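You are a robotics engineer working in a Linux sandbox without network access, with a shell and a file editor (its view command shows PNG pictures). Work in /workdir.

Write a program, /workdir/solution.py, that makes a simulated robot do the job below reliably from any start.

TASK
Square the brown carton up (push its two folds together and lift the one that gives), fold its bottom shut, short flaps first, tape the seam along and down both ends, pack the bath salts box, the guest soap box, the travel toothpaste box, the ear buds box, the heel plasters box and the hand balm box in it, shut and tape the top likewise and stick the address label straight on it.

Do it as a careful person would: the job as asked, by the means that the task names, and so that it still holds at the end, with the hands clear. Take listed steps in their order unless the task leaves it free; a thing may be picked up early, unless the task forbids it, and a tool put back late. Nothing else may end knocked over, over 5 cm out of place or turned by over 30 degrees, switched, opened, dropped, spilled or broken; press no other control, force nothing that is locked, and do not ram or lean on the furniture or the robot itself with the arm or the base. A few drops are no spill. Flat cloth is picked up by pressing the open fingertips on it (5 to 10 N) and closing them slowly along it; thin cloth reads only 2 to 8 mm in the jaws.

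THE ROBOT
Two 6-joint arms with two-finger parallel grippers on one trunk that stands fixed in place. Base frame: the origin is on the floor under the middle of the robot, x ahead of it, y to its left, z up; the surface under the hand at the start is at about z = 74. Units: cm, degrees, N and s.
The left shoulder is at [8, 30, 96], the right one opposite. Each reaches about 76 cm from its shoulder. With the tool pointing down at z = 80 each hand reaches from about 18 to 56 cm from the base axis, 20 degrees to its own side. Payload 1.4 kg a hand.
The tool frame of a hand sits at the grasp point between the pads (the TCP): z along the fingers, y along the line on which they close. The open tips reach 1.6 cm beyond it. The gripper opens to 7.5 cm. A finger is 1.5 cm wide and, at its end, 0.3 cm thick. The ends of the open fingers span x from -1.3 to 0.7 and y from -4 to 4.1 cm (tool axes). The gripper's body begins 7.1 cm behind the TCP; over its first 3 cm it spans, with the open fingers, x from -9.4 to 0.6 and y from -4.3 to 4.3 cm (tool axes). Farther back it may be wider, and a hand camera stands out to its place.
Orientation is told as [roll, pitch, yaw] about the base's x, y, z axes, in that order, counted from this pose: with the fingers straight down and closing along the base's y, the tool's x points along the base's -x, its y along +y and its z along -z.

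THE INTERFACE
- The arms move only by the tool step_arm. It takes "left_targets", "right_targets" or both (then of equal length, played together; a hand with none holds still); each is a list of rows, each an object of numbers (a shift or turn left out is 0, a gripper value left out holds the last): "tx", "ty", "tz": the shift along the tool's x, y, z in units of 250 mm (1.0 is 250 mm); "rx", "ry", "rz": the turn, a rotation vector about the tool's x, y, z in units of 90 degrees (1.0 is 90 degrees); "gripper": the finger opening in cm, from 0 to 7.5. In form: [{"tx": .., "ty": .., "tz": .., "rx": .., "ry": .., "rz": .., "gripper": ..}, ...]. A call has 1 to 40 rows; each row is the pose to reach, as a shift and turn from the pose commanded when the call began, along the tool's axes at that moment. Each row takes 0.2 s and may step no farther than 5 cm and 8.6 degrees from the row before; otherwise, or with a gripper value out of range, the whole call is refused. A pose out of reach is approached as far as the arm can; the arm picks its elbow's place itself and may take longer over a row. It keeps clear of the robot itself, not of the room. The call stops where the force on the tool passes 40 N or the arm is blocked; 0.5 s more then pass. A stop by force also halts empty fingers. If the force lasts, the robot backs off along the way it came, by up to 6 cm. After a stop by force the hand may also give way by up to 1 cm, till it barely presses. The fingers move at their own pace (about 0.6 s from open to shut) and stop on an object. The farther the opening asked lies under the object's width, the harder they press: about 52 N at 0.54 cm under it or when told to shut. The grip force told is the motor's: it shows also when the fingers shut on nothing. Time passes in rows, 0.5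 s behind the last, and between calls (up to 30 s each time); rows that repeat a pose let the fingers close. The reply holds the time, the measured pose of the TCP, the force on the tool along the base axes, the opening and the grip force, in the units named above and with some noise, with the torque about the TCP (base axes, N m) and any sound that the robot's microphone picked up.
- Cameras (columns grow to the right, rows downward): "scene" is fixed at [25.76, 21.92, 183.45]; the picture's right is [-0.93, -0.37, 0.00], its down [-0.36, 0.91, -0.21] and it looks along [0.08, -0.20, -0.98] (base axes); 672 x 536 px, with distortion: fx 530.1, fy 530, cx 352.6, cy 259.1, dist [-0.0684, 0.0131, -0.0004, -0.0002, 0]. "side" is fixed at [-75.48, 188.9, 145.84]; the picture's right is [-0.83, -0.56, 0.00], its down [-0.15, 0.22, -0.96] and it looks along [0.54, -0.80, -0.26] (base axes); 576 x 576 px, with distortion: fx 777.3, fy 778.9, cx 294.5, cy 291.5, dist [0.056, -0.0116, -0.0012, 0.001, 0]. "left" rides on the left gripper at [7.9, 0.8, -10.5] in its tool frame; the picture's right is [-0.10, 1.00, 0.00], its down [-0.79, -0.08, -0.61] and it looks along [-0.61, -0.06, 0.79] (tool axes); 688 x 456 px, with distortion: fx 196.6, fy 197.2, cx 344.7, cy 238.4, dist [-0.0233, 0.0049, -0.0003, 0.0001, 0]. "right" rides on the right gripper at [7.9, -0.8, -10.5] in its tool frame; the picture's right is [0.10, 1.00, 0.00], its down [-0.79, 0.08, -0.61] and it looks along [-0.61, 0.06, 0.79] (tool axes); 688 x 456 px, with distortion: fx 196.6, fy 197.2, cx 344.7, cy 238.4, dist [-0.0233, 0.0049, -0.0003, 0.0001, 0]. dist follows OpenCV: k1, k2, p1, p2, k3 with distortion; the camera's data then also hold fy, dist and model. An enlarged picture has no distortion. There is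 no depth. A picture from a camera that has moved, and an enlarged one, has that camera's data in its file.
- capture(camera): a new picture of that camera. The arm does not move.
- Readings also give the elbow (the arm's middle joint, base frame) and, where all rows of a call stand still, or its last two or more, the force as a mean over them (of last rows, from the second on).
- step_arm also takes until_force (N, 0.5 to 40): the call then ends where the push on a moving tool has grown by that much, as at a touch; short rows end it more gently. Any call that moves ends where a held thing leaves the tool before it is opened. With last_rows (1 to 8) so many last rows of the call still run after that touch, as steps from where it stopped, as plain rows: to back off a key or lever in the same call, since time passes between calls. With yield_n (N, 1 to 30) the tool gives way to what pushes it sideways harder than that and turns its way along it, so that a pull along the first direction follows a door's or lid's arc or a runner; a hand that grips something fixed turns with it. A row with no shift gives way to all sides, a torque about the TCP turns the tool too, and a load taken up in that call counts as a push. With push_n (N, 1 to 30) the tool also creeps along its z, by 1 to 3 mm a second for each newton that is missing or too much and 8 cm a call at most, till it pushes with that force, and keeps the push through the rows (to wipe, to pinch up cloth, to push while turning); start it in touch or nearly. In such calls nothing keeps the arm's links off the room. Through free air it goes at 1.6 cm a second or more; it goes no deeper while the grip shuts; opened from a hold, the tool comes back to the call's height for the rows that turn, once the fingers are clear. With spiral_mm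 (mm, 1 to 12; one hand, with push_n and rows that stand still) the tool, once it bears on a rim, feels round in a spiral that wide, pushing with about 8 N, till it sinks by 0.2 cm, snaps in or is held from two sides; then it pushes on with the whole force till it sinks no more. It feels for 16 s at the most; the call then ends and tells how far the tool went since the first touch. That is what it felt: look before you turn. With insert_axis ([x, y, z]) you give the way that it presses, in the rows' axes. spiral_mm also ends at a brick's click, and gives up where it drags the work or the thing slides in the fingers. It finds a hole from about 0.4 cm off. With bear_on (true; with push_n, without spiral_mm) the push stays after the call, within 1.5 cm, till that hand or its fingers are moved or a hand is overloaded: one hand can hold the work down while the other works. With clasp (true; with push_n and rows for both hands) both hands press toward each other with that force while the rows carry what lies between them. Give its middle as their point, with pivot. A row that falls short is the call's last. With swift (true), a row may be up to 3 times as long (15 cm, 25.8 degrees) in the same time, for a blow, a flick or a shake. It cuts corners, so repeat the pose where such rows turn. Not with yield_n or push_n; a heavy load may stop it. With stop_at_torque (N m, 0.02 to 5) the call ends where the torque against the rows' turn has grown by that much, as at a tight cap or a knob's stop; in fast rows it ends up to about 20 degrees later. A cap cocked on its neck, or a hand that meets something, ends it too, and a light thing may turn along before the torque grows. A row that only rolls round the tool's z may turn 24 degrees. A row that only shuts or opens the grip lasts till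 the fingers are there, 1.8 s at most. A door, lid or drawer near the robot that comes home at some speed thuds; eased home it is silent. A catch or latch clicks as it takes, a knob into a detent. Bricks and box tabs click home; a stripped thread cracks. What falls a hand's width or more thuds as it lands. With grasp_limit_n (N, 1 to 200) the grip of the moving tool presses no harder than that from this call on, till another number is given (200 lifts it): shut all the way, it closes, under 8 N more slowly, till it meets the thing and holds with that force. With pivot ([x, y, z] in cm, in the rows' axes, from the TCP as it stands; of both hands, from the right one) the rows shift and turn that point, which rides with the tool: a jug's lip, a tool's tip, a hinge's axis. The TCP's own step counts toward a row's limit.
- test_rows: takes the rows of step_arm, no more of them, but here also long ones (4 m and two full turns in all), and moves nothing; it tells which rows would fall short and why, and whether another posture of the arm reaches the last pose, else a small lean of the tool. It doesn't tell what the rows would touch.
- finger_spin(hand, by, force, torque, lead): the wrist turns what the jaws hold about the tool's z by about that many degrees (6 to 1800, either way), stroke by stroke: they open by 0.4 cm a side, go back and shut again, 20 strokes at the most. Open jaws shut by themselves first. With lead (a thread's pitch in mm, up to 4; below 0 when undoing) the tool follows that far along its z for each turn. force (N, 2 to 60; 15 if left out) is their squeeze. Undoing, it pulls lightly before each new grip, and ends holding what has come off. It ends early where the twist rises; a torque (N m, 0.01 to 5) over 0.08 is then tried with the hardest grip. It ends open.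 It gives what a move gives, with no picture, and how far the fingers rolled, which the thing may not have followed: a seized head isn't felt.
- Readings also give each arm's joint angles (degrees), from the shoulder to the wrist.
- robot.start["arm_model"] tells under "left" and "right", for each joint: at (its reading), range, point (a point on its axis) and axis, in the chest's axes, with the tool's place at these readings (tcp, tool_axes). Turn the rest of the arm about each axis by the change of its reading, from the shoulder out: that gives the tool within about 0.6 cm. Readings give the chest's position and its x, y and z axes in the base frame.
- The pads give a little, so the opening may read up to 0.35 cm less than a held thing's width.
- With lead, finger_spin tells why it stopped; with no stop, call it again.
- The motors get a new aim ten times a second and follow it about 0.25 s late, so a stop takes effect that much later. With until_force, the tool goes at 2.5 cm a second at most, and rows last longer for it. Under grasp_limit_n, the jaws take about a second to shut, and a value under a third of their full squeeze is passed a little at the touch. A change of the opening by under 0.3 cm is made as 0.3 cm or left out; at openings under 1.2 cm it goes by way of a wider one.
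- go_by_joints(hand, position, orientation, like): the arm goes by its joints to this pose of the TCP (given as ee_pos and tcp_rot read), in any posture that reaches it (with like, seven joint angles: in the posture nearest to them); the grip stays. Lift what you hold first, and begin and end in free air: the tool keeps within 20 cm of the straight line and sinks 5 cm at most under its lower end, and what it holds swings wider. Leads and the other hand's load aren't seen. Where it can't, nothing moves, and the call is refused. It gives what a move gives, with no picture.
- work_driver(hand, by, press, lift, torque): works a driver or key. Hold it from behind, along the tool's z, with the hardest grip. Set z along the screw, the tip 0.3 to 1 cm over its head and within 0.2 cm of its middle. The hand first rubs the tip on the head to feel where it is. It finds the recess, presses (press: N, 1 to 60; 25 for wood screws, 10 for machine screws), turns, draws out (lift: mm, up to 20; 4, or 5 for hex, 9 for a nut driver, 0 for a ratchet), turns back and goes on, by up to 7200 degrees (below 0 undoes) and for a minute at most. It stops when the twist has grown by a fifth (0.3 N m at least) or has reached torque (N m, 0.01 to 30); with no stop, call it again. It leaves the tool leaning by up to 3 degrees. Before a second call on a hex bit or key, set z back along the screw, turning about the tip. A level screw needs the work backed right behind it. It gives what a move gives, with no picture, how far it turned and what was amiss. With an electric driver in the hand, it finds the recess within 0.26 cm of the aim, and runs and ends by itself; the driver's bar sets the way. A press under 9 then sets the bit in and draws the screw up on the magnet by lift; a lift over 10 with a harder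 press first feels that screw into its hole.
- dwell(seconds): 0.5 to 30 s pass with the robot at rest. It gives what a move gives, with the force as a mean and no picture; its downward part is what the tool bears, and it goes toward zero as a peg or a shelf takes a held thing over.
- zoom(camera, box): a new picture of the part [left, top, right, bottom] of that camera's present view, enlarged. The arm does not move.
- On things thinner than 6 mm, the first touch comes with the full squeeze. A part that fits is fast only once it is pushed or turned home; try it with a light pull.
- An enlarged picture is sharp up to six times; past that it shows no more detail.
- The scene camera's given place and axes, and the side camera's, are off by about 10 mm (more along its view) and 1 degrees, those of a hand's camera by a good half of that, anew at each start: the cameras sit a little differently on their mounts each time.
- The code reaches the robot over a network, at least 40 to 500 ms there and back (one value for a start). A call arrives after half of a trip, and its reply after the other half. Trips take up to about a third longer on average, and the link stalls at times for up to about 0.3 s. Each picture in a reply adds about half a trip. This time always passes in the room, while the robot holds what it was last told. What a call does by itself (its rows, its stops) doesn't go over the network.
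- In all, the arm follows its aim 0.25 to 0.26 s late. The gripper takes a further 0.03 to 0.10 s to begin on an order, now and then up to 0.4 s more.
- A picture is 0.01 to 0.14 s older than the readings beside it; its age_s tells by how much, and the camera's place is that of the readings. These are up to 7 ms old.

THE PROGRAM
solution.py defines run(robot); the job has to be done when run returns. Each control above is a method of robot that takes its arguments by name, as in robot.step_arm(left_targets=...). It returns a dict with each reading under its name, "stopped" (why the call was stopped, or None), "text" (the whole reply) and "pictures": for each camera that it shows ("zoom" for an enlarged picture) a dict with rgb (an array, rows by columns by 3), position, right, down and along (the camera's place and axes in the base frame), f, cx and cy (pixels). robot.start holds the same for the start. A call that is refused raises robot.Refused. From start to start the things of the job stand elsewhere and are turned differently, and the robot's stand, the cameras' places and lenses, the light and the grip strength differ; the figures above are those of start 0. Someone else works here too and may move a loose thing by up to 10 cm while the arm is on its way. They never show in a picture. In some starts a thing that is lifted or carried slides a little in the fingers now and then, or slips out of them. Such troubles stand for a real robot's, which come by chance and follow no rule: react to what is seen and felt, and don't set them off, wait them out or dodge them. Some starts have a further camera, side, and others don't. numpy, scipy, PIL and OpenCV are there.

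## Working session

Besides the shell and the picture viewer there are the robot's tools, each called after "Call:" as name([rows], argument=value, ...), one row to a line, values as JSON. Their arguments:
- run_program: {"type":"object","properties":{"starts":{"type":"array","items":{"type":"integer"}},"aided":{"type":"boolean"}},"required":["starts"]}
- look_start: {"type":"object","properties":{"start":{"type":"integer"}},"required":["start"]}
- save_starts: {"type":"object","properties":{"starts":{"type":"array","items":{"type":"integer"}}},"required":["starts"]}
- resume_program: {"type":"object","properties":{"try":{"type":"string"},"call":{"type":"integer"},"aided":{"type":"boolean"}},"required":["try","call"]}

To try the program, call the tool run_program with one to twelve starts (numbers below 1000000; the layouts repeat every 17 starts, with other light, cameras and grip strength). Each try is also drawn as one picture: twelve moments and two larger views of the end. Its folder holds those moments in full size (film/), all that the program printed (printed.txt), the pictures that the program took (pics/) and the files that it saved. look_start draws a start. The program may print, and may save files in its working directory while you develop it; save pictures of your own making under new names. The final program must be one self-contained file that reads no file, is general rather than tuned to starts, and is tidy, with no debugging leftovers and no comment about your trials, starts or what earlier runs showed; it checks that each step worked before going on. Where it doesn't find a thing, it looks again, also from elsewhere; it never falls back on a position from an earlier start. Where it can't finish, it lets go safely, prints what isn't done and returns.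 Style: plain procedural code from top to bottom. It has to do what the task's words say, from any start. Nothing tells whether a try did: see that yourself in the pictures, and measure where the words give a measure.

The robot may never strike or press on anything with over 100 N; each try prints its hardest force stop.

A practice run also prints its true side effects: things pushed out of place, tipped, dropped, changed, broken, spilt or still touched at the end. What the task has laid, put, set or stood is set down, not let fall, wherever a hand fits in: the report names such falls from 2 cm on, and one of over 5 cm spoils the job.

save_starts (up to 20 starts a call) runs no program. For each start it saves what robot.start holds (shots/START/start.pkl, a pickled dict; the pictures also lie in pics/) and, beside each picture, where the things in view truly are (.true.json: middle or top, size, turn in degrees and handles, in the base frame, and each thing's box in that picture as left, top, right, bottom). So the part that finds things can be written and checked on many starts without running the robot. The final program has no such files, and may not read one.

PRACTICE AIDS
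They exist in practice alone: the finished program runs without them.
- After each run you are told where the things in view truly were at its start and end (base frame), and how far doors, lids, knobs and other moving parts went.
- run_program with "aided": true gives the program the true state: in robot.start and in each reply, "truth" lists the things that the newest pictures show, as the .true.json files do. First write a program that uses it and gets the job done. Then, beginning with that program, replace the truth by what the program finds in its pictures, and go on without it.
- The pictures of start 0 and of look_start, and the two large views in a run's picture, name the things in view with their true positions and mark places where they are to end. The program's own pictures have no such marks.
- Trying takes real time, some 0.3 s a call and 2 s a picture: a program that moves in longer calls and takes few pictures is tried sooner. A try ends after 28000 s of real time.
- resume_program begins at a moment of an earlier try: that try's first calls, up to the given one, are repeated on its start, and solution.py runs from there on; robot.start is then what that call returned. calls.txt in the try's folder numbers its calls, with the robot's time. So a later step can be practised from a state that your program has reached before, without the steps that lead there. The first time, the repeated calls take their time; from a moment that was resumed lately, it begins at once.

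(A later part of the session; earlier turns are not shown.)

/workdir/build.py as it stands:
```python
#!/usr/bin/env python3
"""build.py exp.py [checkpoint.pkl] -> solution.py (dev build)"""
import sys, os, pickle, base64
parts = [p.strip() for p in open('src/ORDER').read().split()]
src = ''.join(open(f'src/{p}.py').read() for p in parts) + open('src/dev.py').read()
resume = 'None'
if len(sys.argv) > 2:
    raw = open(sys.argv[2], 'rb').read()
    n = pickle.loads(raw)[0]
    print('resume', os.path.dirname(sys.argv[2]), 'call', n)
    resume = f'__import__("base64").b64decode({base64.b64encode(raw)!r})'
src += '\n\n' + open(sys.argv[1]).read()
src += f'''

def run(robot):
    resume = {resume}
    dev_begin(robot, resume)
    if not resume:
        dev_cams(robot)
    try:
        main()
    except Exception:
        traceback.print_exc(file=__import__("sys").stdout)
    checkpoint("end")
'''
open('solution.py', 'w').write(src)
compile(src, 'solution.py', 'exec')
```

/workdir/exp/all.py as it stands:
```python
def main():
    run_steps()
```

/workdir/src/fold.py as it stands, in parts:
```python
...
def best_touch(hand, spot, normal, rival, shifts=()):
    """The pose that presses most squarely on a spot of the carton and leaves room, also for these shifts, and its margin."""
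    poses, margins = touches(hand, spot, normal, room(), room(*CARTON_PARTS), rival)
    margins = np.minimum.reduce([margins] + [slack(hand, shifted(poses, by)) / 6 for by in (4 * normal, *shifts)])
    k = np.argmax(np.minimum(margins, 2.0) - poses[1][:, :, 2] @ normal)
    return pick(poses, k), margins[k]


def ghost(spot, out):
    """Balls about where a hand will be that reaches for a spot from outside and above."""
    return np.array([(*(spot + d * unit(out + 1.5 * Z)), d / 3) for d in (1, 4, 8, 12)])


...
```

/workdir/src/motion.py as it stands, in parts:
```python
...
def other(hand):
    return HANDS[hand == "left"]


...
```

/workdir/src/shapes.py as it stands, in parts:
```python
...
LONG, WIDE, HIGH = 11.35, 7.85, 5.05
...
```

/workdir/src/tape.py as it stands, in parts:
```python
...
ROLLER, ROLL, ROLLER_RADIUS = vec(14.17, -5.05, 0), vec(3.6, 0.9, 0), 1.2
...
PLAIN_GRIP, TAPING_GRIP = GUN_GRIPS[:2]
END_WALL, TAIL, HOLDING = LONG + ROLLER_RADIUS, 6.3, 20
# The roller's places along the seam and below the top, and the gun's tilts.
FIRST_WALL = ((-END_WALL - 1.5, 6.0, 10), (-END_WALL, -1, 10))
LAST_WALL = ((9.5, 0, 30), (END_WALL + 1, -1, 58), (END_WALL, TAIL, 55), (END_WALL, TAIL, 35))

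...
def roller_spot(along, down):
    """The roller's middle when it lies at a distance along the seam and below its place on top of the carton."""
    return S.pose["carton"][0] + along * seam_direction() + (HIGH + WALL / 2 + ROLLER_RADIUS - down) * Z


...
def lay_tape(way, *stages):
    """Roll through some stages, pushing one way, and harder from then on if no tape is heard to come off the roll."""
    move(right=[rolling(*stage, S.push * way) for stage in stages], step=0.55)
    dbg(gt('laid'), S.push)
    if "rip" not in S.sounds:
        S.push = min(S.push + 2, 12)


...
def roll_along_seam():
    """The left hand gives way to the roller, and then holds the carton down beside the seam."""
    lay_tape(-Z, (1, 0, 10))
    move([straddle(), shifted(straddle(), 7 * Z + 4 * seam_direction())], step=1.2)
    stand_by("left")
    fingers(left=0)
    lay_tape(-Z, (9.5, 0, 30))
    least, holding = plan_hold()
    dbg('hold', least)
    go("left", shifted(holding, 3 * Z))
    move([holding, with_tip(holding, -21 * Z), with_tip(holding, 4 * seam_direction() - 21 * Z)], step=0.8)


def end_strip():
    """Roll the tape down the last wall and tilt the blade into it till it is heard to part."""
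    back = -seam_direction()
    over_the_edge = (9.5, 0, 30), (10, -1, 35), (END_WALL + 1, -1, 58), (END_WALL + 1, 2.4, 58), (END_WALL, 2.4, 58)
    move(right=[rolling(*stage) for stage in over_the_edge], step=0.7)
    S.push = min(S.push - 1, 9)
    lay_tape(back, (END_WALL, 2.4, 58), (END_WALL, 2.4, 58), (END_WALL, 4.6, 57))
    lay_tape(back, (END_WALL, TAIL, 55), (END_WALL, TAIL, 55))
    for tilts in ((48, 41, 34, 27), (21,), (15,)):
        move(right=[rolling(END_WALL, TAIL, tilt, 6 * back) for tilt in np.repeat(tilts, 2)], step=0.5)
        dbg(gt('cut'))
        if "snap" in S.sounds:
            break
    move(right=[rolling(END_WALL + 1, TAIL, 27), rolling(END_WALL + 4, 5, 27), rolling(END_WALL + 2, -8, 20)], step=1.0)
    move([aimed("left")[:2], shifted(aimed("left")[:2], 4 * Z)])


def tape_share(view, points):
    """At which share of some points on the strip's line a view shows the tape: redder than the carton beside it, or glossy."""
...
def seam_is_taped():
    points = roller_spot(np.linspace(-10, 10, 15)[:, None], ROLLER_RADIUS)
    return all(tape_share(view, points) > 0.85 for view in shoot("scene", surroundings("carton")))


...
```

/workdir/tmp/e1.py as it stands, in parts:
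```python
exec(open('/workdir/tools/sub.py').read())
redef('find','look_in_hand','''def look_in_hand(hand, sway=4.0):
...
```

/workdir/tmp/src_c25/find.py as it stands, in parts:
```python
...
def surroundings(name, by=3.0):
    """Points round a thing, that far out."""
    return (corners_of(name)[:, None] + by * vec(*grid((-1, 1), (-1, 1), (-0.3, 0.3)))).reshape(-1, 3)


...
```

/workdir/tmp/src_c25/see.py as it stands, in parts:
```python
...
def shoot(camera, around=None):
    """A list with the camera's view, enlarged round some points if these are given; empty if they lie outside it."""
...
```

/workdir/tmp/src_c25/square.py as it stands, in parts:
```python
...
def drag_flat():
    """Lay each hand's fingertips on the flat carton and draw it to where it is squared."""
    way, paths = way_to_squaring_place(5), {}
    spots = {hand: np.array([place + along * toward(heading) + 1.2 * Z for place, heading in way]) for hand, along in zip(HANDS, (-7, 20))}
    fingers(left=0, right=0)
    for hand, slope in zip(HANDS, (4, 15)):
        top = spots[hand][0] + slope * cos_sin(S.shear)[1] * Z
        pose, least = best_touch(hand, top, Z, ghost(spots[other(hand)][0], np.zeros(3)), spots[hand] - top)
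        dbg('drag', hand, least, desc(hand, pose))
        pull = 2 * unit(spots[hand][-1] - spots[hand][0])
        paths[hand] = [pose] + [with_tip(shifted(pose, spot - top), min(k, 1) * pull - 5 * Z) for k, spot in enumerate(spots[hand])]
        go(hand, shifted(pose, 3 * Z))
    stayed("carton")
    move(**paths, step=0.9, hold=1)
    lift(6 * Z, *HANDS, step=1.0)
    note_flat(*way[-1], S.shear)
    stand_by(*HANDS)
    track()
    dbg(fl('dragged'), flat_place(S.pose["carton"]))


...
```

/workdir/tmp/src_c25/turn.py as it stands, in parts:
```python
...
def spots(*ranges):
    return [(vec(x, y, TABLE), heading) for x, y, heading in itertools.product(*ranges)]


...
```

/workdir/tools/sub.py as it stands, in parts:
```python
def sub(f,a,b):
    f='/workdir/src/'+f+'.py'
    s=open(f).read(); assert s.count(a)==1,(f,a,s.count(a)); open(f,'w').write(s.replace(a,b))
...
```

```bash
cd /workdir && cat > tmp/e.py <<'E'
exec(open('/workdir/tools/sub.py').read())
sub('square','''        pose, least = best_touch(hand, top, Z, ghost(spots[other(hand)][0], np.zeros(3)), spots[hand] - top)''','''        shifts = np.vstack([spots[hand], spots[hand][-1] + 4.5 * Z]) - top
        pose, least = best_touch(hand, top, Z, ghost(spots[other(hand)][0], np.zeros(3)), shifts)''')
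sub('tape','''END_WALL, TAIL, HOLDING = LONG + ROLLER_RADIUS, 6.3, 20''','''END_WALL, SEAM_END, TAIL, HOLDING = LONG + ROLLER_RADIUS, LONG - ROLLER_RADIUS, 6.3, 20''')
sub('tape','''LAST_WALL = ((9.5, 0, 30),''','''LAST_WALL = ((SEAM_END, 0, 30),''')
sub('tape','''    lay_tape(-Z, (9.5, 0, 30))''','''    lay_tape(-Z, (SEAM_END, 0, 30))''')
sub('tape','''over_the_edge = (9.5, 0, 30), (10, -1, 35),''','''over_the_edge = (SEAM_END, 0, 30), (SEAM_END, -1, 35),''')
sub('tape','''    points = roller_spot(np.linspace(-10, 10, 15)[:, None], ROLLER_RADIUS)
    return all(tape_share(view, points) > 0.85 for view in shoot("scene", surroundings("carton")))''','''    points = roller_spot(np.linspace(1 - LONG, LONG - 1, 15)[:, None], ROLLER_RADIUS)
    views = shoot("scene", surroundings("carton"))
    return all(tape_share(view, part) > 0.85 for view in views for part in (points, points[[0, -1]]))''')
E
python3 tmp/e.py; grep -n "9\.5" src/tape.py; grep -B1 dwell runs/138_start228/calls.txt | grep -v '^--' | paste - - | awk '{printf "%s t=%s d=%.1f; ", $5,$6,$6-$2}'; echo; cat src/label.py
```

```text
10:                     + [(*(ROLLER + z * Z), ROLLER_RADIUS) for z in (-1.6, 0, 1.6)] + [(11.5, -3.2, -2, 1.2), (9.5, -2.2, -2, 1.6)])
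198:    for landing in (-9.5, -8.7, -7.5):
7 t=21.4 d=1.2; 11 t=34.4 d=1.2; 15 t=45.6 d=1.3; 18 t=51.9 d=1.3; 21 t=56.1 d=1.2; 25 t=69.4 d=1.2; 28 t=79.6 d=1.3; 32 t=91.8 d=1.2; 37 t=108.0 d=1.2; 41 t=121.0 d=1.3; 45 t=132.0 d=1.2; 48 t=138.4 d=1.2; 51 t=142.7 d=1.3; 55 t=156.0 d=1.3; 58 t=166.1 d=1.2; 62 t=176.9 d=1.2; 155 t=408.2 d=3.7; 217 t=551.5 d=3.7; 324 t=840.6 d=20.8; 368 t=950.3 d=15.7; 451 t=1176.1 d=1.3; 456 t=1196.7 d=1.2; 699 t=1784.5 d=1.8; 797 t=2025.1 d=20.8; 843 t=2136.1 d=15.8; 935 t=2369.6 d=1.3; 940 t=2389.1 d=1.2; 


# ---------------------------------------------------------------- the address label

LABEL_PINCH, LABEL_OFF_SEAM = -4.2, 3.8
LABEL_BALLS = np.array([(x, y, -(y + 4) / 4, 1.2 + (y + 4) / 4) for x in (-2.5, 2.5) for y in (-1.5, 1.5, 4.5)])


def label_place():
    """The label's pose on the shut carton: beside the seam and along it."""
    along = -seam_direction()
    return S.pose["carton"][0] + (HIGH + WALL / 2) * Z + LABEL_OFF_SEAM * np.cross(Z, along), axes_of(np.cross(along, Z), along, Z)


def take_label():
    """Pinch the end of the label that stands out of the feeder, and draw it off."""
    relocate("label")
    slant, lean, roll = grid(range(-50, 51, 5), (66, 72, 78), (90, -90))
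    R = aim(90 + slant, lean, roll)
    grips, pose = (LABEL_PINCH * Y - R @ TIP, R), S.pose["label"]
    stages = [pose, *(shifted(pose, -5 * pose[1][:, 1] + up * Z) for up in (0, 12)), shifted(label_place(), 1.3 * Z)]
    margins = np.minimum.reduce([slack("left", compose(stage, grips)) / 6 for stage in stages]
                                + [margin("left", compose(stage, grips), hand_balls(3.0, -1.0), room("label")) for stage in stages[:2]])
    k = np.argmax(np.minimum(margins, 1.5) - abs(slant) / 60 + lean / 60)
    grip = pick(grips, k)
    dbg('label', margins[k], slant[k], lean[k], roll[k])
    fingers(left=3.0)
    go("left", shifted(compose(pose, grip), -5 * pose[1][:, 1]))
    stayed("label")
    pose = S.pose["label"]
    move([compose(pose, grip)], step=0.8, hold=1)
    settle(left=compose(pose, grip))
    fingers(6, left=0)
    S.blocks["feeder"] = S.blocks["label"][1:]
    take_up("left", "label", grip, LABEL_BALLS)
    move([compose(shifted(pose, -back * pose[1][:, 1] + up * Z), grip) for back, up in ((2, 0.5), (5, 2), (5, 12))], step=0.6)
    go("left", compose(shifted(label_place(), 9 * Z), grip))
    note("label", pose)
    if quality_of(shoot("scene", surroundings("label")), "label") > 0.45:
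        empty_hand("left")
        del S.blocks["feeder"]
        raise Trouble("the label stayed on the feeder")
    forget("label")


def stick_label():
    """Lay the label's free end on the carton, press it on, let go of the other end and wipe it all down."""
    target = label_place()
    pose = compose(shifted(target, 1.3 * Z), S.grip["left"])
    go("left", shifted(pose, 7.7 * Z))
    settle(left=shifted(pose, 7.7 * Z))
    lift(-7.7 * Z, "left", step=0.6)
    wipe = [target[1] @ vec(x, y - 2.5, 0) for x, y in ((0, 4.8), (2.4, 4.8), (2.4, -4.8), (0, -4.8), (0, 4.8), (-2.4, 4.8), (-2.4, -4.8))]
    corner = roller_spot(8.3, ROLLER_RADIUS - 0.5) + 5.3 * target[1][:, 0]
    rival = np.vstack([body_balls("left", pose, hand_balls(2)), ghost(corner - wipe[2] / 3, seam_direction())])
    press, least = best_touch("right", point_of(target, vec(0, 2.5, 0.5)), Z, rival, wipe)
    dbg('press', least, desc('right', press))
    fingers(right=0)
    go("right", shifted(press, 4 * Z))
    move(right=[press, with_tip(press, -12 * Z)], step=0.6, hold=2)
    let_go("left", target, 1.6)
    del S.blocks["label"]
    move([shifted(pose, -4 * target[1][:, 1]), shifted(pose, -6 * target[1][:, 1] + 7 * Z)], step=0.8)
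    spots = [shifted(press, by) for by in wipe]
    dbg(fl('pressed'))
    holding = press_down([corner], spots, 18)
    move(right=[with_tip(spot, -6 * Z) for spot in [press] + spots] + [spots[-1], shifted(spots[-1], 4 * Z)], step=0.8)
    dbg(fl('wiped'))
    ease_off(holding)
    stand_by("right")


def check_label():
    track()
    S.pose["label"] = place = label_place()
    views, blocks, S.blocks = shoot("scene", surroundings("label")), S.blocks, {}
    fit = snap_to_edges(views, ["label"], {"label": 2 * ON_TABLE})["label"]
    S.blocks = blocks
    dbg('label fit', 100 * fit, angle_between(S.pose["label"][1], place[1]), S.pose['label'][0] - place[0])
    require(fit > 0.5 and angle_between(S.pose["label"][1], place[1]) < 10, "the label does not lie straight on the carton")
```

```bash
cd /workdir && python3 build.py exp/all.py
```

```text
(no output)
```

Call:
run_program(starts=[228,231,221,160,162,163,164,165,166,167,168,169], aided=true)

```text
start 228: the program ran to its end; ended at 2488 s after 972 calls; force stops 0; side effects: none; picture: runs/139_start228/film.png
truly, at the start (base frame, cm): brown carton middle [38.1, 9.2, 74.2], turned -78.0 degrees; bath salts box middle [40.6, 51.7, 76.0], turned -42.0 degrees; brown carton inside top [33.7, 8.3, 81.8], turned -78.0 degrees; guest soap box middle [27.6, 51.5, 75.5], turned -87.0 degrees; travel toothpaste box middle [55.1, 23.8, 75.4], turned -69.0 degrees; ear buds box middle [63.3, -14.5, 75.9], turned 100.0 degrees; heel plasters box middle [32.1, 32.9, 75.2], turned 76.0 degrees; hand balm box middle [45.9, -24.6, 76.0], turned 106.0 degrees; address label middle [55.3, 41.4, 81.5], turned -101.0 degrees; brown carton back bottom flap middle [32.5, -7.3, 75.1], turned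 to 0.0 degrees (shut 90.0, open 0.0); brown carton front bottom flap middle [29.4, 7.4, 74.2], turned to 0.0 degrees (shut 90.0, open 0.0); brown carton back wall middle [41.2, -5.4, 75.1], turned to 178.0 degrees (shut 90.0, open 0.0); brown carton left bottom flap middle [29.0, 10.9, 74.8], turned to 0.0 degrees (shut 90.0, open 0.0); brown carton left wall middle [37.4, 12.7, 74.8], turned to 2.0 degrees (shut 90.0, open 0.0); brown carton back top flap middle [49.9, -3.6, 75.1], turned to 0.0 degrees (shut 90.0, open 0.0); brown carton front top flap middle [46.8, 11.1, 74.2], turned to 0.0 degrees (shut 90.0, open 0.0)
truly, at the end (base frame, cm): brown carton middle [52.5, -1.7, 79.2], turned -28.0 degrees; bath salts box middle [49.3, -5.1, 76.6], turned 153.0 degrees; brown carton inside top [48.9, -8.4, 74.8], turned -28.0 degrees; guest soap box middle [53.7, -13.9, 76.2], turned 144.0 degrees; travel toothpaste box middle [43.3, -9.7, 76.1], turned 152.0 degrees; ear buds box middle [49.7, -6.1, 80.4], turned 64.0 degrees; heel plasters box middle [56.9, -8.5, 75.9], turned -29.0 degrees; hand balm box middle [46.2, -12.4, 79.6], turned -26.0 degrees; address label middle [50.6, -5.5, 84.5], turned -118.0 degrees; red tape gun middle [47.0, -38.5, 76.9], turned -6.0 degrees; brown carton back wall middle [45.6, -15.4, 79.2], turned to 91.9 degrees (shut 90.0, open 0.0); brown carton back top flap middle [47.5, -12.1, 84.3], turned to 90.1 degrees (shut 90.0, open 0.0); label feeder middle [57.8, 40.9, 77.7], turned -101.0 degrees; brown carton right top flap middle [55.5, -12.1, 83.9], turned to 90.0 degrees (shut 90.0, open 0.0); brown carton left top flap middle [42.6, -5.0, 83.9], turned to 90.0 degrees (shut 90.0, open 0.0); brown carton back bottom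 flap middle [47.5, -12.1, 74.2], turned to 90.0 degrees (shut 90.0, open 0.0)
truly, parts that move: brown carton back bottom flap turns from 90 (shut) to 0 (open) degrees: 0 at the start, -12.6 to 90.3 on the way, 90 at the end; brown carton front bottom flap turns from 90 (shut) to 0 (open) degrees: 0 at the start, -0.5 to 90.3 on the way, 90 at the end; brown carton back wall turns from 90 (shut) to 0 (open) degrees: 178 at the start, 48.1 to 178 on the way, 91.9 at the end; brown carton left bottom flap turns from 90 (shut) to 0 (open) degrees: 0 at the start, -0.8 to 149.3 on the way, 89.7 at the end; brown carton left wall turns from 90 (shut) to 0 (open) degrees: 2 at the start, 2 to 131.9 on the way, 88.1 at the end; brown carton back top flap turns from 90 (shut) to 0 (open) degrees: 0 at the start, -15 to 90.3 on the way, 90.1 at the end; brown carton front top flap turns from 90 (shut) to 0 (open) degrees: 0 at the start, -1.5 to 90.3 on the way, 90.3 at the end; brown carton left top flap turns from 90 (shut) to 0 (open) degrees: 0 at the start, 0 to 131.1 on the way, 90 at the end
solution.py:3171: RuntimeWarning: invalid value encountered in arccos
  return f"(hd {heading_of(z):.0f} lean {np.degrees(np.arccos(-z[2])):.0f} q {joints_at(hand, P)[3:].round(0)})"
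ALL DONE

start 231: the program ran to its end; ended at 2351 s after 979 calls; force stops 0; side effects: none; picture: runs/139_start231/film.png
truly, at the start (base frame, cm): brown carton middle [30.2, -1.0, 74.2], turned -58.0 degrees; bath salts box middle [20.2, 40.5, 76.0], turned -99.0 degrees; brown carton inside top [26.4, -3.4, 81.8], turned -58.0 degrees; guest soap box middle [32.1, 34.9, 75.5], turned 103.0 degrees; travel toothpaste box middle [48.5, 16.3, 75.4], turned -30.0 degrees; ear buds box middle [52.0, 3.3, 75.9], turned 9.0 degrees; heel plasters box middle [22.9, 21.3, 75.2], turned -113.0 degrees; hand balm box middle [52.2, -30.2, 76.0], turned -179.0 degrees; address label middle [45.9, 34.7, 81.5], turned -82.0 degrees; brown carton left bottom flap middle [21.1, -2.6, 74.8], turned to 0.0 degrees (shut 90.0, open 0.0); brown carton front bottom flap middle [22.7, -5.7, 74.2], turned to 0.0 degrees (shut 90.0, open 0.0); brown carton left wall middle [28.3, 2.0, 74.8], turned to 2.0 degrees (shut 90.0, open 0.0); brown carton back bottom flap middle [30.7, -18.4, 75.1], turned to 0.0 degrees (shut 90.0, open 0.0); brown carton back wall middle [38.2, -13.6, 75.1], turned to 178.0 degrees (shut 90.0, open 0.0); brown carton left top flap middle [35.5, 6.5, 74.8], turned to 0.0 degrees (shut 90.0, open 0.0); brown carton front top flap middle [37.7, 3.8, 74.2], turned to 0.0 degrees (shut 90.0, open 0.0)
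truly, at the end (base frame, cm): brown carton middle [50.7, -0.9, 79.2], turned -26.0 degrees; brown carton inside top [47.4, -7.9, 74.8], turned -26.0 degrees; guest soap box middle [52.2, -12.9, 76.2], turned -24.0 degrees; travel toothpaste box middle [41.8, -8.5, 76.1], turned 156.0 degrees; ear buds box middle [48.1, -6.0, 80.4], turned 61.0 degrees; heel plasters box middle [55.6, -7.8, 75.9], turned 156.0 degrees; hand balm box middle [45.2, -12.1, 79.6], turned 155.0 degrees; address label middle [48.2, -4.6, 84.5], turned -116.0 degrees; red tape gun middle [38.9, -45.4, 76.9], turned 12.0 degrees; label feeder middle [48.5, 35.1, 77.7], turned -82.0 degrees; brown carton back wall middle [44.6, -15.1, 79.2], turned to 92.4 degrees (shut 90.0, open 0.0); brown carton back top flap middle [46.3, -11.6, 84.3], turned to 90.3 degrees (shut 90.0, open 0.0); brown carton right top flap middle [54.3, -11.3, 83.9], turned to 90.0 degrees (shut 90.0, open 0.0); brown carton left top flap middle [41.1, -4.7, 83.9], turned to 90.0 degrees (shut 90.0, open 0.0); brown carton back bottom flap middle [46.3, -11.6, 74.2], turned to 90.0 degrees (shut 90.0, open 0.0); brown carton front top flap middle [49.1, -4.4, 84.3], turned to 90.3 degrees (shut 90.0, open 0.0)
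truly, parts that move: brown carton left bottom flap turns from 90 (shut) to 0 (open) degrees: 0 at the start, -0.4 to 151.6 on the way, 89.7 at the end; brown carton front bottom flap turns from 90 (shut) to 0 (open) degrees: 0 at the start, -1 to 90.4 on the way, 90 at the end; brown carton left wall turns from 90 (shut) to 0 (open) degrees: 2 at the start, 2 to 134.9 on the way, 87.6 at the end; brown carton back bottom flap turns from 90 (shut) to 0 (open) degrees: 0 at the start, -13.8 to 90.4 on the way, 90 at the end; brown carton back wall turns from 90 (shut) to 0 (open) degrees: 178 at the start, 45.1 to 178 on the way, 92.4 at the end; brown carton left top flap turns from 90 (shut) to 0 (open) degrees: 0 at the start, 0 to 146.4 on the way, 90 at the end; brown carton front top flap turns from 90 (shut) to 0 (open) degrees: 0 at the start, -1.9 to 90.3 on the way, 90.3 at the end; brown carton back top flap turns from 90 (shut) to 0 (open) degrees: 0 at the start, -3 to 90.3 on the way, 90.3 at the end
562 pack the travel toothpaste box Trouble: the travel toothpaste box has moved
ALL DONE

start 221: the program ran to its end; ended at 2377 s after 996 calls; force stops 0; side effects: none; picture: runs/139_start221/film.png
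truly, at the start (base frame, cm): brown carton middle [39.8, 4.5, 74.2], turned -59.0 degrees; bath salts box middle [43.3, 26.3, 76.0], turned -60.0 degrees; brown carton inside top [36.0, 2.2, 81.8], turned -59.0 degrees; guest soap box middle [31.6, 27.5, 75.5], turned -6.0 degrees; travel toothpaste box middle [60.0, 16.1, 75.4], turned -26.0 degrees; ear buds box middle [63.2, 4.4, 75.9], turned 141.0 degrees; heel plasters box middle [38.9, 44.4, 75.2], turned 6.0 degrees; hand balm box middle [27.3, -25.2, 76.0], turned 65.0 degrees; address label middle [63.1, 33.4, 81.5], turned -91.0 degrees; brown carton left bottom flap middle [30.7, 3.1, 74.8], turned to 0.0 degrees (shut 90.0, open 0.0); brown carton front bottom flap middle [32.2, -0.1, 74.2], turned to 0.0 degrees (shut 90.0, open 0.0); brown carton back bottom flap middle [40.0, -12.9, 75.1], turned to 0.0 degrees (shut 90.0, open 0.0); brown carton left wall middle [38.0, 7.5, 74.8], turned to 2.0 degrees (shut 90.0, open 0.0); brown carton left top flap middle [45.3, 11.9, 74.8], turned to 0.0 degrees (shut 90.0, open 0.0); brown carton back wall middle [47.6, -8.3, 75.1], turned to 178.0 degrees (shut 90.0, open 0.0); brown carton front top flap middle [47.4, 9.1, 74.2], turned to 0.0 degrees (shut 90.0, open 0.0)
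truly, at the end (base frame, cm): brown carton middle [52.3, -1.4, 79.2], turned -28.0 degrees; bath salts box middle [48.8, -4.8, 76.6], turned 151.0 degrees; brown carton inside top [48.6, -8.2, 74.8], turned -28.0 degrees; guest soap box middle [53.8, -13.5, 76.2], turned -30.0 degrees; travel toothpaste box middle [42.9, -8.9, 76.2], turned 154.0 degrees; ear buds box middle [49.4, -6.0, 80.4], turned -122.0 degrees; heel plasters box middle [56.8, -8.2, 75.9], turned -30.0 degrees; address label middle [50.2, -4.9, 84.6], turned -118.0 degrees; red tape gun middle [48.8, -29.0, 76.9], turned -11.0 degrees; brown carton back wall middle [45.4, -15.2, 79.2], turned to 91.9 degrees (shut 90.0, open 0.0); brown carton back top flap middle [47.2, -11.8, 84.3], turned to 90.2 degrees (shut 90.0, open 0.0); brown carton right top flap middle [55.3, -11.9, 83.9], turned to 90.0 degrees (shut 90.0, open 0.0); brown carton left top flap middle [42.4, -4.7, 83.9], turned to 90.0 degrees (shut 90.0, open 0.0); brown carton back bottom flap middle [47.2, -11.8, 74.2], turned to 90.0 degrees (shut 90.0, open 0.0); label feeder middle [65.7, 33.4, 77.7], turned -91.0 degrees; brown carton right wall middle [58.7, -13.6, 79.2], turned to 88.1 degrees (shut 90.0, open 0.0)
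truly, parts that move: brown carton left bottom flap turns from 90 (shut) to 0 (open) degrees: 0 at the start, 0 to 151.6 on the way, 89.7 at the end; brown carton front bottom flap turns from 90 (shut) to 0 (open) degrees: 0 at the start, -1.5 to 90.4 on the way, 90 at the end; brown carton back bottom flap turns from 90 (shut) to 0 (open) degrees: 0 at the start, -11.6 to 90.4 on the way, 90 at the end; brown carton left wall turns from 90 (shut) to 0 (open) degrees: 2 at the start, 2 to 135 on the way, 88.1 at the end; brown carton left top flap turns from 90 (shut) to 0 (open) degrees: 0 at the start, 0 to 131.1 on the way, 90 at the end; brown carton back wall turns from 90 (shut) to 0 (open) degrees: 178 at the start, 45 to 178 on the way, 91.9 at the end; brown carton front top flap turns from 90 (shut) to 0 (open) degrees: 0 at the start, -1.6 to 90.3 on the way, 90.3 at the end; brown carton back top flap turns from 90 (shut) to 0 (open) degrees: 0 at the start, -3.5 to 90.3 on the way, 90.2 at the end
94 make room Trouble: the travel toothpaste box has moved
693 pack the ear buds box Trouble: the ear buds box has slid in the fingers
ALL DONE

start 160: the program ran to its end; ended at 2516 s after 1055 calls; force stops 0; side effects: none; picture: runs/139_start160/film.png
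truly, at the start (base frame, cm): brown carton middle [38.1, 9.2, 74.2], turned -78.0 degrees; bath salts box middle [40.6, 51.7, 76.0], turned -42.0 degrees; brown carton inside top [33.7, 8.3, 81.8], turned -78.0 degrees; guest soap box middle [27.6, 51.5, 75.5], turned -87.0 degrees; travel toothpaste box middle [55.1, 23.8, 75.4], turned -69.0 degrees; ear buds box middle [63.3, -14.5, 75.9], turned 100.0 degrees; heel plasters box middle [32.1, 32.9, 75.2], turned 76.0 degrees; hand balm box middle [45.9, -24.6, 76.0], turned 106.0 degrees; address label middle [55.3, 41.4, 81.5], turned -101.0 degrees; brown carton back bottom flap middle [32.5, -7.3, 75.1], turned to 0.0 degrees (shut 90.0, open 0.0); brown carton front bottom flap middle [29.4, 7.4, 74.2], turned to 0.0 degrees (shut 90.0, open 0.0); brown carton left bottom flap middle [29.0, 10.9, 74.8], turned to 0.0 degrees (shut 90.0, open 0.0); brown carton back wall middle [41.2, -5.4, 75.1], turned to 178.0 degrees (shut 90.0, open 0.0); brown carton left wall middle [37.4, 12.7, 74.8], turned to 2.0 degrees (shut 90.0, open 0.0); brown carton back top flap middle [49.9, -3.6, 75.1], turned to 0.0 degrees (shut 90.0, open 0.0); brown carton front top flap middle [46.8, 11.1, 74.2], turned to 0.0 degrees (shut 90.0, open 0.0)
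truly, at the end (base frame, cm): brown carton middle [52.6, -1.5, 79.2], turned -28.0 degrees; bath salts box middle [49.5, -5.1, 76.6], turned 156.0 degrees; brown carton inside top [49.1, -8.3, 74.8], turned -28.0 degrees; guest soap box middle [53.5, -13.5, 76.2], turned 153.0 degrees; travel toothpaste box middle [43.4, -9.3, 76.1], turned 152.0 degrees; ear buds box middle [49.8, -6.4, 80.4], turned 60.0 degrees; heel plasters box middle [57.1, -8.5, 75.9], turned -29.0 degrees; hand balm box middle [46.5, -12.1, 79.6], turned -25.0 degrees; address label middle [50.8, -5.3, 84.5], turned -118.0 degrees; red tape gun middle [47.0, -38.5, 76.9], turned -5.0 degrees; brown carton back wall middle [45.9, -15.3, 79.2], turned to 91.8 degrees (shut 90.0, open 0.0); brown carton back top flap middle [47.7, -11.9, 84.3], turned to 90.2 degrees (shut 90.0, open 0.0); label feeder middle [57.8, 40.9, 77.7], turned -101.0 degrees; brown carton right top flap middle [55.7, -11.9, 83.9], turned to 90.0 degrees (shut 90.0, open 0.0); brown carton left top flap middle [42.8, -4.9, 83.9], turned to 90.0 degrees (shut 90.0, open 0.0); brown carton back bottom flap middle [47.7, -11.9, 74.2], turned to 90.0 degrees (shut 90.0, open 0.0)
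truly, parts that move: brown carton back bottom flap turns from 90 (shut) to 0 (open) degrees: 0 at the start, -11.4 to 90.3 on the way, 90 at the end; brown carton front bottom flap turns from 90 (shut) to 0 (open) degrees: 0 at the start, -0.6 to 90.3 on the way, 90 at the end; brown carton left bottom flap turns from 90 (shut) to 0 (open) degrees: 0 at the start, -0.2 to 145.8 on the way, 89.7 at the end; brown carton back wall turns from 90 (shut) to 0 (open) degrees: 178 at the start, 45.5 to 178 on the way, 91.8 at the end; brown carton left wall turns from 90 (shut) to 0 (open) degrees: 2 at the start, 2 to 134.5 on the way, 88.2 at the end; brown carton back top flap turns from 90 (shut) to 0 (open) degrees: 0 at the start, -4.4 to 90.3 on the way, 90.2 at the end; brown carton front top flap turns from 90 (shut) to 0 (open) degrees: 0 at the start, -1.6 to 90.3 on the way, 90.3 at the end; brown carton left top flap turns from 90 (shut) to 0 (open) degrees: 0 at the start, 0 to 131.1 on the way, 90 at the end
719 pack the ear buds box Trouble: a place is out of reach
ALL DONE

start 162: the program ran to its end; ended at 2363 s after 1004 calls; force stops 0; side effects: none; picture: runs/139_start162/film.png
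truly, at the start (base frame, cm): brown carton middle [40.7, -9.2, 74.2], turned -97.0 degrees; bath salts box middle [35.6, 24.6, 76.0], turned 100.0 degrees; brown carton inside top [36.3, -8.6, 81.8], turned -97.0 degrees; guest soap box middle [64.8, 3.6, 75.5], turned -128.0 degrees; travel toothpaste box middle [42.5, 38.5, 75.4], turned 46.0 degrees; ear buds box middle [59.1, -33.4, 75.9], turned -145.0 degrees; heel plasters box middle [36.3, 8.7, 75.2], turned 22.0 degrees; hand balm box middle [32.0, -40.3, 76.0], turned -104.0 degrees; address label middle [58.5, 24.9, 81.5], turned -98.0 degrees; brown carton back bottom flap middle [30.0, -22.9, 75.1], turned to 0.0 degrees (shut 90.0, open 0.0); brown carton back wall middle [38.8, -24.1, 75.1], turned to 178.0 degrees (shut 90.0, open 0.0); brown carton front bottom flap middle [31.9, -8.0, 74.2], turned to 0.0 degrees (shut 90.0, open 0.0); brown carton back top flap middle [47.6, -25.2, 75.1], turned to 0.0 degrees (shut 90.0, open 0.0); brown carton left bottom flap middle [32.8, -4.6, 74.8], turned to 0.0 degrees (shut 90.0, open 0.0); brown carton left wall middle [41.2, -5.7, 74.8], turned to 2.0 degrees (shut 90.0, open 0.0); brown carton front top flap middle [49.6, -10.3, 74.2], turned to 0.0 degrees (shut 90.0, open 0.0)
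truly, at the end (base frame, cm): brown carton middle [52.2, -0.7, 79.2], turned -28.0 degrees; bath salts box middle [49.0, -3.9, 76.6], turned -28.0 degrees; brown carton inside top [48.6, -7.5, 74.8], turned -28.0 degrees; guest soap box middle [53.6, -12.7, 76.2], turned 144.0 degrees; travel toothpaste box middle [43.2, -8.4, 76.1], turned 153.0 degrees; ear buds box middle [49.5, -5.7, 80.4], turned -122.0 degrees; heel plasters box middle [56.7, -7.1, 75.9], turned -30.0 degrees; hand balm box middle [45.9, -11.7, 79.6], turned -27.0 degrees; address label middle [50.2, -3.9, 84.6], turned -118.0 degrees; brown carton back wall middle [45.4, -14.6, 79.2], turned to 91.9 degrees (shut 90.0, open 0.0); brown carton back top flap middle [47.2, -11.2, 84.3], turned to 90.2 degrees (shut 90.0, open 0.0); brown carton right top flap middle [55.3, -11.2, 83.9], turned to 90.0 degrees (shut 90.0, open 0.0); label feeder middle [61.1, 24.6, 77.7], turned -98.0 degrees; brown carton left top flap middle [42.3, -4.1, 83.9], turned to 90.0 degrees (shut 90.0, open 0.0); brown carton back bottom flap middle [47.2, -11.2, 74.2], turned to 90.0 degrees (shut 90.0, open 0.0); red tape gun middle [56.4, -55.2, 76.9], turned -18.0 degrees
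truly, parts that move: brown carton back bottom flap turns from 90 (shut) to 0 (open) degrees: 0 at the start, -11.5 to 90.3 on the way, 90 at the end; brown carton back wall turns from 90 (shut) to 0 (open) degrees: 178 at the start, 45.6 to 178 on the way, 91.9 at the end; brown carton front bottom flap turns from 90 (shut) to 0 (open) degrees: 0 at the start, -0.6 to 90.4 on the way, 90 at the end; brown carton back top flap turns from 90 (shut) to 0 (open) degrees: 0 at the start, -4 to 90.3 on the way, 90.2 at the end; brown carton left bottom flap turns from 90 (shut) to 0 (open) degrees: 0 at the start, 0 to 151 on the way, 89.7 at the end; brown carton left wall turns from 90 (shut) to 0 (open) degrees: 2 at the start, 2 to 134.4 on the way, 88.1 at the end; brown carton front top flap turns from 90 (shut) to 0 (open) degrees: 0 at the start, -1.5 to 90.3 on the way, 90.3 at the end; brown carton left top flap turns from 90 (shut) to 0 (open) degrees: 0 at the start, 0 to 131.2 on the way, 90 at the end
ALL DONE

start 163: the program ran to its end; ended at 2470 s after 1040 calls; force stops 0; side effects: none; picture: runs/139_start163/film.png
truly, at the start (base frame, cm): brown carton middle [30.2, -1.0, 74.2], turned -58.0 degrees; bath salts box middle [20.2, 40.5, 76.0], turned -99.0 degrees; brown carton inside top [26.4, -3.4, 81.8], turned -58.0 degrees; guest soap box middle [32.1, 34.9, 75.5], turned 103.0 degrees; travel toothpaste box middle [48.5, 16.3, 75.4], turned -30.0 degrees; ear buds box middle [52.0, 3.3, 75.9], turned 9.0 degrees; heel plasters box middle [22.9, 21.3, 75.2], turned -113.0 degrees; hand balm box middle [52.2, -30.2, 76.0], turned -179.0 degrees; address label middle [45.9, 34.7, 81.5], turned -82.0 degrees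; brown carton left wall middle [28.3, 2.0, 74.8], turned to 2.0 degrees (shut 90.0, open 0.0); brown carton left bottom flap middle [21.1, -2.6, 74.8], turned to 0.0 degrees (shut 90.0, open 0.0); brown carton front bottom flap middle [22.7, -5.7, 74.2], turned to 0.0 degrees (shut 90.0, open 0.0); brown carton left top flap middle [35.5, 6.5, 74.8], turned to 0.0 degrees (shut 90.0, open 0.0); brown carton front top flap middle [37.7, 3.8, 74.2], turned to 0.0 degrees (shut 90.0, open 0.0); brown carton back wall middle [38.2, -13.6, 75.1], turned to 178.0 degrees (shut 90.0, open 0.0); brown carton back bottom flap middle [30.7, -18.4, 75.1], turned to 0.0 degrees (shut 90.0, open 0.0)
truly, at the end (base frame, cm): brown carton middle [50.6, -0.9, 79.2], turned -26.0 degrees; bath salts box middle [47.4, -4.6, 76.6], turned -26.0 degrees; brown carton inside top [47.2, -7.8, 74.8], turned -26.0 degrees; guest soap box middle [52.2, -13.2, 76.2], turned -36.0 degrees; travel toothpaste box middle [41.8, -9.0, 76.1], turned 154.0 degrees; ear buds box middle [48.0, -5.9, 80.4], turned 61.0 degrees; heel plasters box middle [55.3, -7.7, 75.9], turned 154.0 degrees; hand balm box middle [45.0, -11.8, 79.6], turned -25.0 degrees; address label middle [47.8, -4.9, 84.5], turned -115.0 degrees; red tape gun middle [38.8, -45.3, 76.9], turned 12.0 degrees; label feeder middle [48.5, 35.1, 77.7], turned -82.0 degrees; brown carton back wall middle [44.3, -14.9, 79.2], turned to 91.9 degrees (shut 90.0, open 0.0); brown carton back top flap middle [46.0, -11.5, 84.3], turned to 90.3 degrees (shut 90.0, open 0.0); brown carton right top flap middle [54.0, -11.3, 83.9], turned to 90.0 degrees (shut 90.0, open 0.0); brown carton left top flap middle [40.9, -4.6, 83.9], turned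 to 90.0 degrees (shut 90.0, open 0.0); brown carton back bottom flap middle [46.0, -11.5, 74.2], turned to 90.0 degrees (shut 90.0, open 0.0)
truly, parts that move: brown carton left wall turns from 90 (shut) to 0 (open) degrees: 2 at the start, 2 to 135 on the way, 88.1 at the end; brown carton left bottom flap turns from 90 (shut) to 0 (open) degrees: 0 at the start, -0.2 to 151.2 on the way, 89.7 at the end; brown carton front bottom flap turns from 90 (shut) to 0 (open) degrees: 0 at the start, -1.1 to 90.4 on the way, 90 at the end; brown carton left top flap turns from 90 (shut) to 0 (open) degrees: 0 at the start, 0 to 131.7 on the way, 90 at the end; brown carton front top flap turns from 90 (shut) to 0 (open) degrees: 0 at the start, -1.6 to 90.3 on the way, 90.3 at the end; brown carton back wall turns from 90 (shut) to 0 (open) degrees: 178 at the start, 45 to 178 on the way, 91.9 at the end; brown carton back bottom flap turns from 90 (shut) to 0 (open) degrees: 0 at the start, -13.3 to 90.4 on the way, 90 at the end; brown carton back top flap turns from 90 (shut) to 0 (open) degrees: 0 at the start, -3.1 to 90.3 on the way, 90.3 at the end
64 find the things Trouble: found no leaflet, gun, travel toothpaste box, guest soap box
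167 make room Trouble: the travel toothpaste box has moved
ALL DONE

start 164: the program ran to its end; ended at 2405 s after 970 calls; force stops 0; side effects: none; picture: runs/139_start164/film.png
truly, at the start (base frame, cm): brown carton middle [35.5, 11.6, 74.2], turned -84.0 degrees; bath salts box middle [33.5, 51.9, 76.0], turned 146.0 degrees; brown carton inside top [31.0, 11.1, 81.8], turned -84.0 degrees; guest soap box middle [32.4, 29.2, 75.5], turned 80.0 degrees; travel toothpaste box middle [34.2, 39.9, 75.4], turned 15.0 degrees; ear buds box middle [57.7, 4.2, 75.9], turned -167.0 degrees; heel plasters box middle [56.2, 21.4, 75.2], turned 22.0 degrees; hand balm box middle [26.8, -19.7, 76.0], turned 92.0 degrees; address label middle [50.1, 34.9, 81.5], turned -89.0 degrees; brown carton back bottom flap middle [28.3, -4.3, 75.1], turned to 0.0 degrees (shut 90.0, open 0.0); brown carton back wall middle [37.2, -3.3, 75.1], turned to 178.0 degrees (shut 90.0, open 0.0); brown carton front bottom flap middle [26.6, 10.6, 74.2], turned to 0.0 degrees (shut 90.0, open 0.0); brown carton left bottom flap middle [26.6, 14.1, 74.8], turned to 0.0 degrees (shut 90.0, open 0.0); label feeder middle [52.7, 34.9, 77.7], turned -89.0 degrees; brown carton back top flap middle [46.0, -2.3, 75.1], turned to 0.0 degrees (shut 90.0, open 0.0); brown carton left wall middle [35.1, 15.1, 74.8], turned to 2.0 degrees (shut 90.0, open 0.0)
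truly, at the end (base frame, cm): brown carton middle [52.4, -1.5, 79.2], turned -28.0 degrees; bath salts box middle [49.4, -5.3, 76.6], turned -26.0 degrees; brown carton inside top [48.8, -8.3, 74.8], turned -28.0 degrees; guest soap box middle [53.3, -13.6, 76.2], turned -27.0 degrees; travel toothpaste box middle [43.1, -9.1, 76.1], turned 153.0 degrees; ear buds box middle [49.7, -6.4, 80.4], turned -119.0 degrees; heel plasters box middle [57.0, -8.4, 75.9], turned -27.0 degrees; hand balm box middle [46.6, -12.1, 79.6], turned 153.0 degrees; address label middle [50.5, -5.2, 84.5], turned -118.0 degrees; red tape gun middle [44.9, -35.9, 76.9], turned 21.0 degrees; label feeder middle [52.7, 34.9, 77.7], turned -89.0 degrees; brown carton back wall middle [45.8, -15.4, 79.2], turned to 92.4 degrees (shut 90.0, open 0.0); brown carton back top flap middle [47.6, -12.0, 84.3], turned to 90.2 degrees (shut 90.0, open 0.0); brown carton right top flap middle [55.6, -11.9, 83.9], turned to 90.0 degrees (shut 90.0, open 0.0); brown carton left top flap middle [42.6, -4.9, 83.9], turned to 90.0 degrees (shut 90.0, open 0.0); brown carton back bottom flap middle [47.6, -12.0, 74.2], turned to 90.0 degrees (shut 90.0, open 0.0)
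truly, parts that move: brown carton back bottom flap turns from 90 (shut) to 0 (open) degrees: 0 at the start, -12.3 to 90.4 on the way, 90 at the end; brown carton back wall turns from 90 (shut) to 0 (open) degrees: 178 at the start, 51.8 to 178 on the way, 92.4 at the end; brown carton front bottom flap turns from 90 (shut) to 0 (open) degrees: 0 at the start, -1.5 to 90.4 on the way, 90 at the end; brown carton left bottom flap turns from 90 (shut) to 0 (open) degrees: 0 at the start, -0.7 to 153.7 on the way, 89.7 at the end; brown carton back top flap turns from 90 (shut) to 0 (open) degrees: 0 at the start, -3.3 to 90.3 on the way, 90.2 at the end; brown carton left wall turns from 90 (shut) to 0 (open) degrees: 2 at the start, 2 to 128.2 on the way, 87.6 at the end; brown carton front top flap turns from 90 (shut) to 0 (open) degrees: 0 at the start, -1.4 to 90.3 on the way, 90.3 at the end; brown carton left top flap turns from 90 (shut) to 0 (open) degrees: 0 at the start, 0 to 144.4 on the way, 90 at the end
ALL DONE

start 165: the program ran to its end; ended at 2232 s after 974 calls; force stops 0; side effects: none; picture: runs/139_start165/film.png
truly, at the start (base frame, cm): brown carton middle [49.0, 7.5, 74.2], turned -90.0 degrees; bath salts box middle [36.9, 27.2, 76.0], turned 73.0 degrees; brown carton inside top [44.5, 7.5, 81.8], turned -90.0 degrees; guest soap box middle [41.4, 49.0, 75.5], turned 18.0 degrees; travel toothpaste box middle [69.6, 23.5, 75.4], turned -2.0 degrees; ear buds box middle [66.8, -0.1, 75.9], turned -74.0 degrees; heel plasters box middle [47.0, 23.4, 75.2], turned -113.0 degrees; hand balm box middle [69.6, -22.5, 76.0], turned 86.0 degrees; address label middle [61.5, 37.5, 81.5], turned -90.0 degrees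; brown carton left bottom flap middle [40.5, 11.0, 74.8], turned to 0.0 degrees (shut 90.0, open 0.0); brown carton back bottom flap middle [40.1, -7.5, 75.1], turned to 0.0 degrees (shut 90.0, open 0.0); brown carton front bottom flap middle [40.1, 7.5, 74.2], turned to 0.0 degrees (shut 90.0, open 0.0); brown carton right bottom flap middle [40.5, -11.0, 74.4], turned to -0.0 degrees (shut 90.0, open 0.0); brown carton left wall middle [49.0, 11.0, 74.8], turned to 2.0 degrees (shut 90.0, open 0.0); brown carton back wall middle [49.0, -7.5, 75.1], turned to 178.0 degrees (shut 90.0, open 0.0); brown carton right wall middle [49.0, -11.0, 74.4], turned to 2.0 degrees (shut 90.0, open 0.0)
truly, at the end (base frame, cm): brown carton middle [52.4, -1.2, 79.2], turned -27.0 degrees; bath salts box middle [49.5, -4.9, 76.6], turned 154.0 degrees; brown carton inside top [48.9, -8.1, 74.8], turned -27.0 degrees; guest soap box middle [53.8, -13.3, 76.2], turned -26.0 degrees; travel toothpaste box middle [43.4, -9.0, 76.1], turned 154.0 degrees; ear buds box middle [49.8, -6.0, 80.4], turned 59.0 degrees; heel plasters box middle [57.2, -7.9, 75.9], turned 153.0 degrees; hand balm box middle [46.7, -12.1, 79.6], turned -26.0 degrees; address label middle [50.6, -4.7, 84.5], turned -117.0 degrees; red tape gun middle [52.6, -37.4, 76.9], turned 4.0 degrees; brown carton back wall middle [46.0, -15.2, 79.2], turned to 92.4 degrees (shut 90.0, open 0.0); brown carton back top flap middle [47.8, -11.8, 84.3], turned to 90.3 degrees (shut 90.0, open 0.0); brown carton right top flap middle [55.7, -11.7, 83.9], turned to 90.0 degrees (shut 90.0, open 0.0); brown carton left top flap middle [42.7, -4.8, 83.9], turned to 90.0 degrees (shut 90.0, open 0.0); label feeder middle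 [64.1, 37.5, 77.7], turned -90.0 degrees; brown carton back bottom flap middle [47.8, -11.8, 74.2], turned to 90.0 degrees (shut 90.0, open 0.0)
truly, parts that move: brown carton left bottom flap turns from 90 (shut) to 0 (open) degrees: 0 at the start, -0.1 to 145.3 on the way, 89.7 at the end; brown carton back bottom flap turns from 90 (shut) to 0 (open) degrees: 0 at the start, -11.7 to 90.3 on the way, 90 at the end; brown carton front bottom flap turns from 90 (shut) to 0 (open) degrees: 0 at the start, -1 to 90.3 on the way, 90 at the end; brown carton right bottom flap turns from 90 (shut) to 0 (open) degrees: -0 at the start, -0 to 149.7 on the way, 89.7 at the end; brown carton left wall turns from 90 (shut) to 0 (open) degrees: 2 at the start, 2 to 133.6 on the way, 87.6 at the end; brown carton back wall turns from 90 (shut) to 0 (open) degrees: 178 at the start, 46.4 to 178 on the way, 92.4 at the end; brown carton right wall turns from 90 (shut) to 0 (open) degrees: 2 at the start, 2 to 133.6 on the way, 87.6 at the end; brown carton left top flap turns from 90 (shut) to 0 (open) degrees: 0 at the start, 0 to 145.4 on the way, 90 at the end
ALL DONE

start 166: the program ran to its end; ended at 2277 s after 973 calls; force stops 0; side effects: none; picture: runs/139_start166/film.png
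truly, at the start (base frame, cm): brown carton middle [39.3, -1.3, 74.2], turned -77.0 degrees; bath salts box middle [36.5, 36.9, 76.0], turned -139.0 degrees; brown carton inside top [34.9, -2.3, 81.8], turned -77.0 degrees; guest soap box middle [45.5, 24.9, 75.5], turned 130.0 degrees; travel toothpaste box middle [65.3, 3.5, 75.4], turned -91.0 degrees; ear buds box middle [66.1, -13.7, 75.9], turned -32.0 degrees; heel plasters box middle [52.5, 38.8, 75.2], turned 90.0 degrees; hand balm box middle [47.6, -33.8, 76.0], turned -98.0 degrees; address label middle [66.6, 25.9, 81.5], turned -119.0 degrees; brown carton back bottom flap middle [34.1, -17.9, 75.1], turned to 0.0 degrees (shut 90.0, open 0.0); brown carton front bottom flap middle [30.6, -3.4, 74.2], turned to 0.0 degrees (shut 90.0, open 0.0); brown carton left bottom flap middle [30.2, 0.2, 74.8], turned to 0.0 degrees (shut 90.0, open 0.0); brown carton back wall middle [42.7, -15.9, 75.1], turned to 178.0 degrees (shut 90.0, open 0.0); brown carton right bottom flap middle [35.3, -21.3, 74.4], turned to -0.0 degrees (shut 90.0, open 0.0); brown carton left wall middle [38.5, 2.1, 74.8], turned to 2.0 degrees (shut 90.0, open 0.0); brown carton right wall middle [43.6, -19.3, 74.4], turned to 2.0 degrees (shut 90.0, open 0.0)
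truly, at the end (base frame, cm): brown carton middle [52.4, -1.1, 79.2], turned -27.0 degrees; bath salts box middle [49.6, -4.8, 76.6], turned -26.0 degrees; brown carton inside top [48.9, -7.9, 74.8], turned -27.0 degrees; guest soap box middle [53.4, -13.0, 76.2], turned 153.0 degrees; travel toothpaste box middle [43.4, -8.8, 76.1], turned 153.0 degrees; ear buds box middle [49.6, -5.8, 80.5], turned -118.0 degrees; heel plasters box middle [57.1, -8.0, 75.9], turned -26.0 degrees; hand balm box middle [46.5, -12.1, 79.6], turned 153.0 degrees; address label middle [50.8, -4.7, 84.5], turned -117.0 degrees; brown carton back wall middle [45.9, -15.0, 79.2], turned to 92.4 degrees (shut 90.0, open 0.0); brown carton back top flap middle [47.6, -11.6, 84.3], turned to 90.3 degrees (shut 90.0, open 0.0); red tape gun middle [53.0, -50.7, 76.9], turned 15.0 degrees; brown carton right top flap middle [55.6, -11.6, 83.9], turned to 90.0 degrees (shut 90.0, open 0.0); brown carton left top flap middle [42.7, -4.5, 83.9], turned to 90.0 degrees (shut 90.0, open 0.0); brown carton back bottom flap middle [47.6, -11.6, 74.2], turned to 90.0 degrees (shut 90.0, open 0.0); brown carton front top flap middle [50.7, -4.5, 84.3], turned to 90.3 degrees (shut 90.0, open 0.0)
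truly, parts that move: brown carton back bottom flap turns from 90 (shut) to 0 (open) degrees: 0 at the start, -12.9 to 90.4 on the way, 90 at the end; brown carton front bottom flap turns from 90 (shut) to 0 (open) degrees: 0 at the start, -1 to 90.4 on the way, 90 at the end; brown carton left bottom flap turns from 90 (shut) to 0 (open) degrees: 0 at the start, 0 to 153.4 on the way, 89.7 at the end; brown carton back wall turns from 90 (shut) to 0 (open) degrees: 178 at the start, 45 to 178 on the way, 92.4 at the end; brown carton right bottom flap turns from 90 (shut) to 0 (open) degrees: -0 at the start, -0 to 151.8 on the way, 89.7 at the end; brown carton left wall turns from 90 (shut) to 0 (open) degrees: 2 at the start, 2 to 135 on the way, 87.6 at the end; brown carton right wall turns from 90 (shut) to 0 (open) degrees: 2 at the start, 2 to 135 on the way, 87.6 at the end; brown carton left top flap turns from 90 (shut) to 0 (open) degrees: 0 at the start, 0 to 146.3 on the way, 90 at the end
ALL DONE

start 167: the program ran to its end; ended at 1429 s after 779 calls; force stops 0; side effects: none; picture: runs/139_start167/film.png
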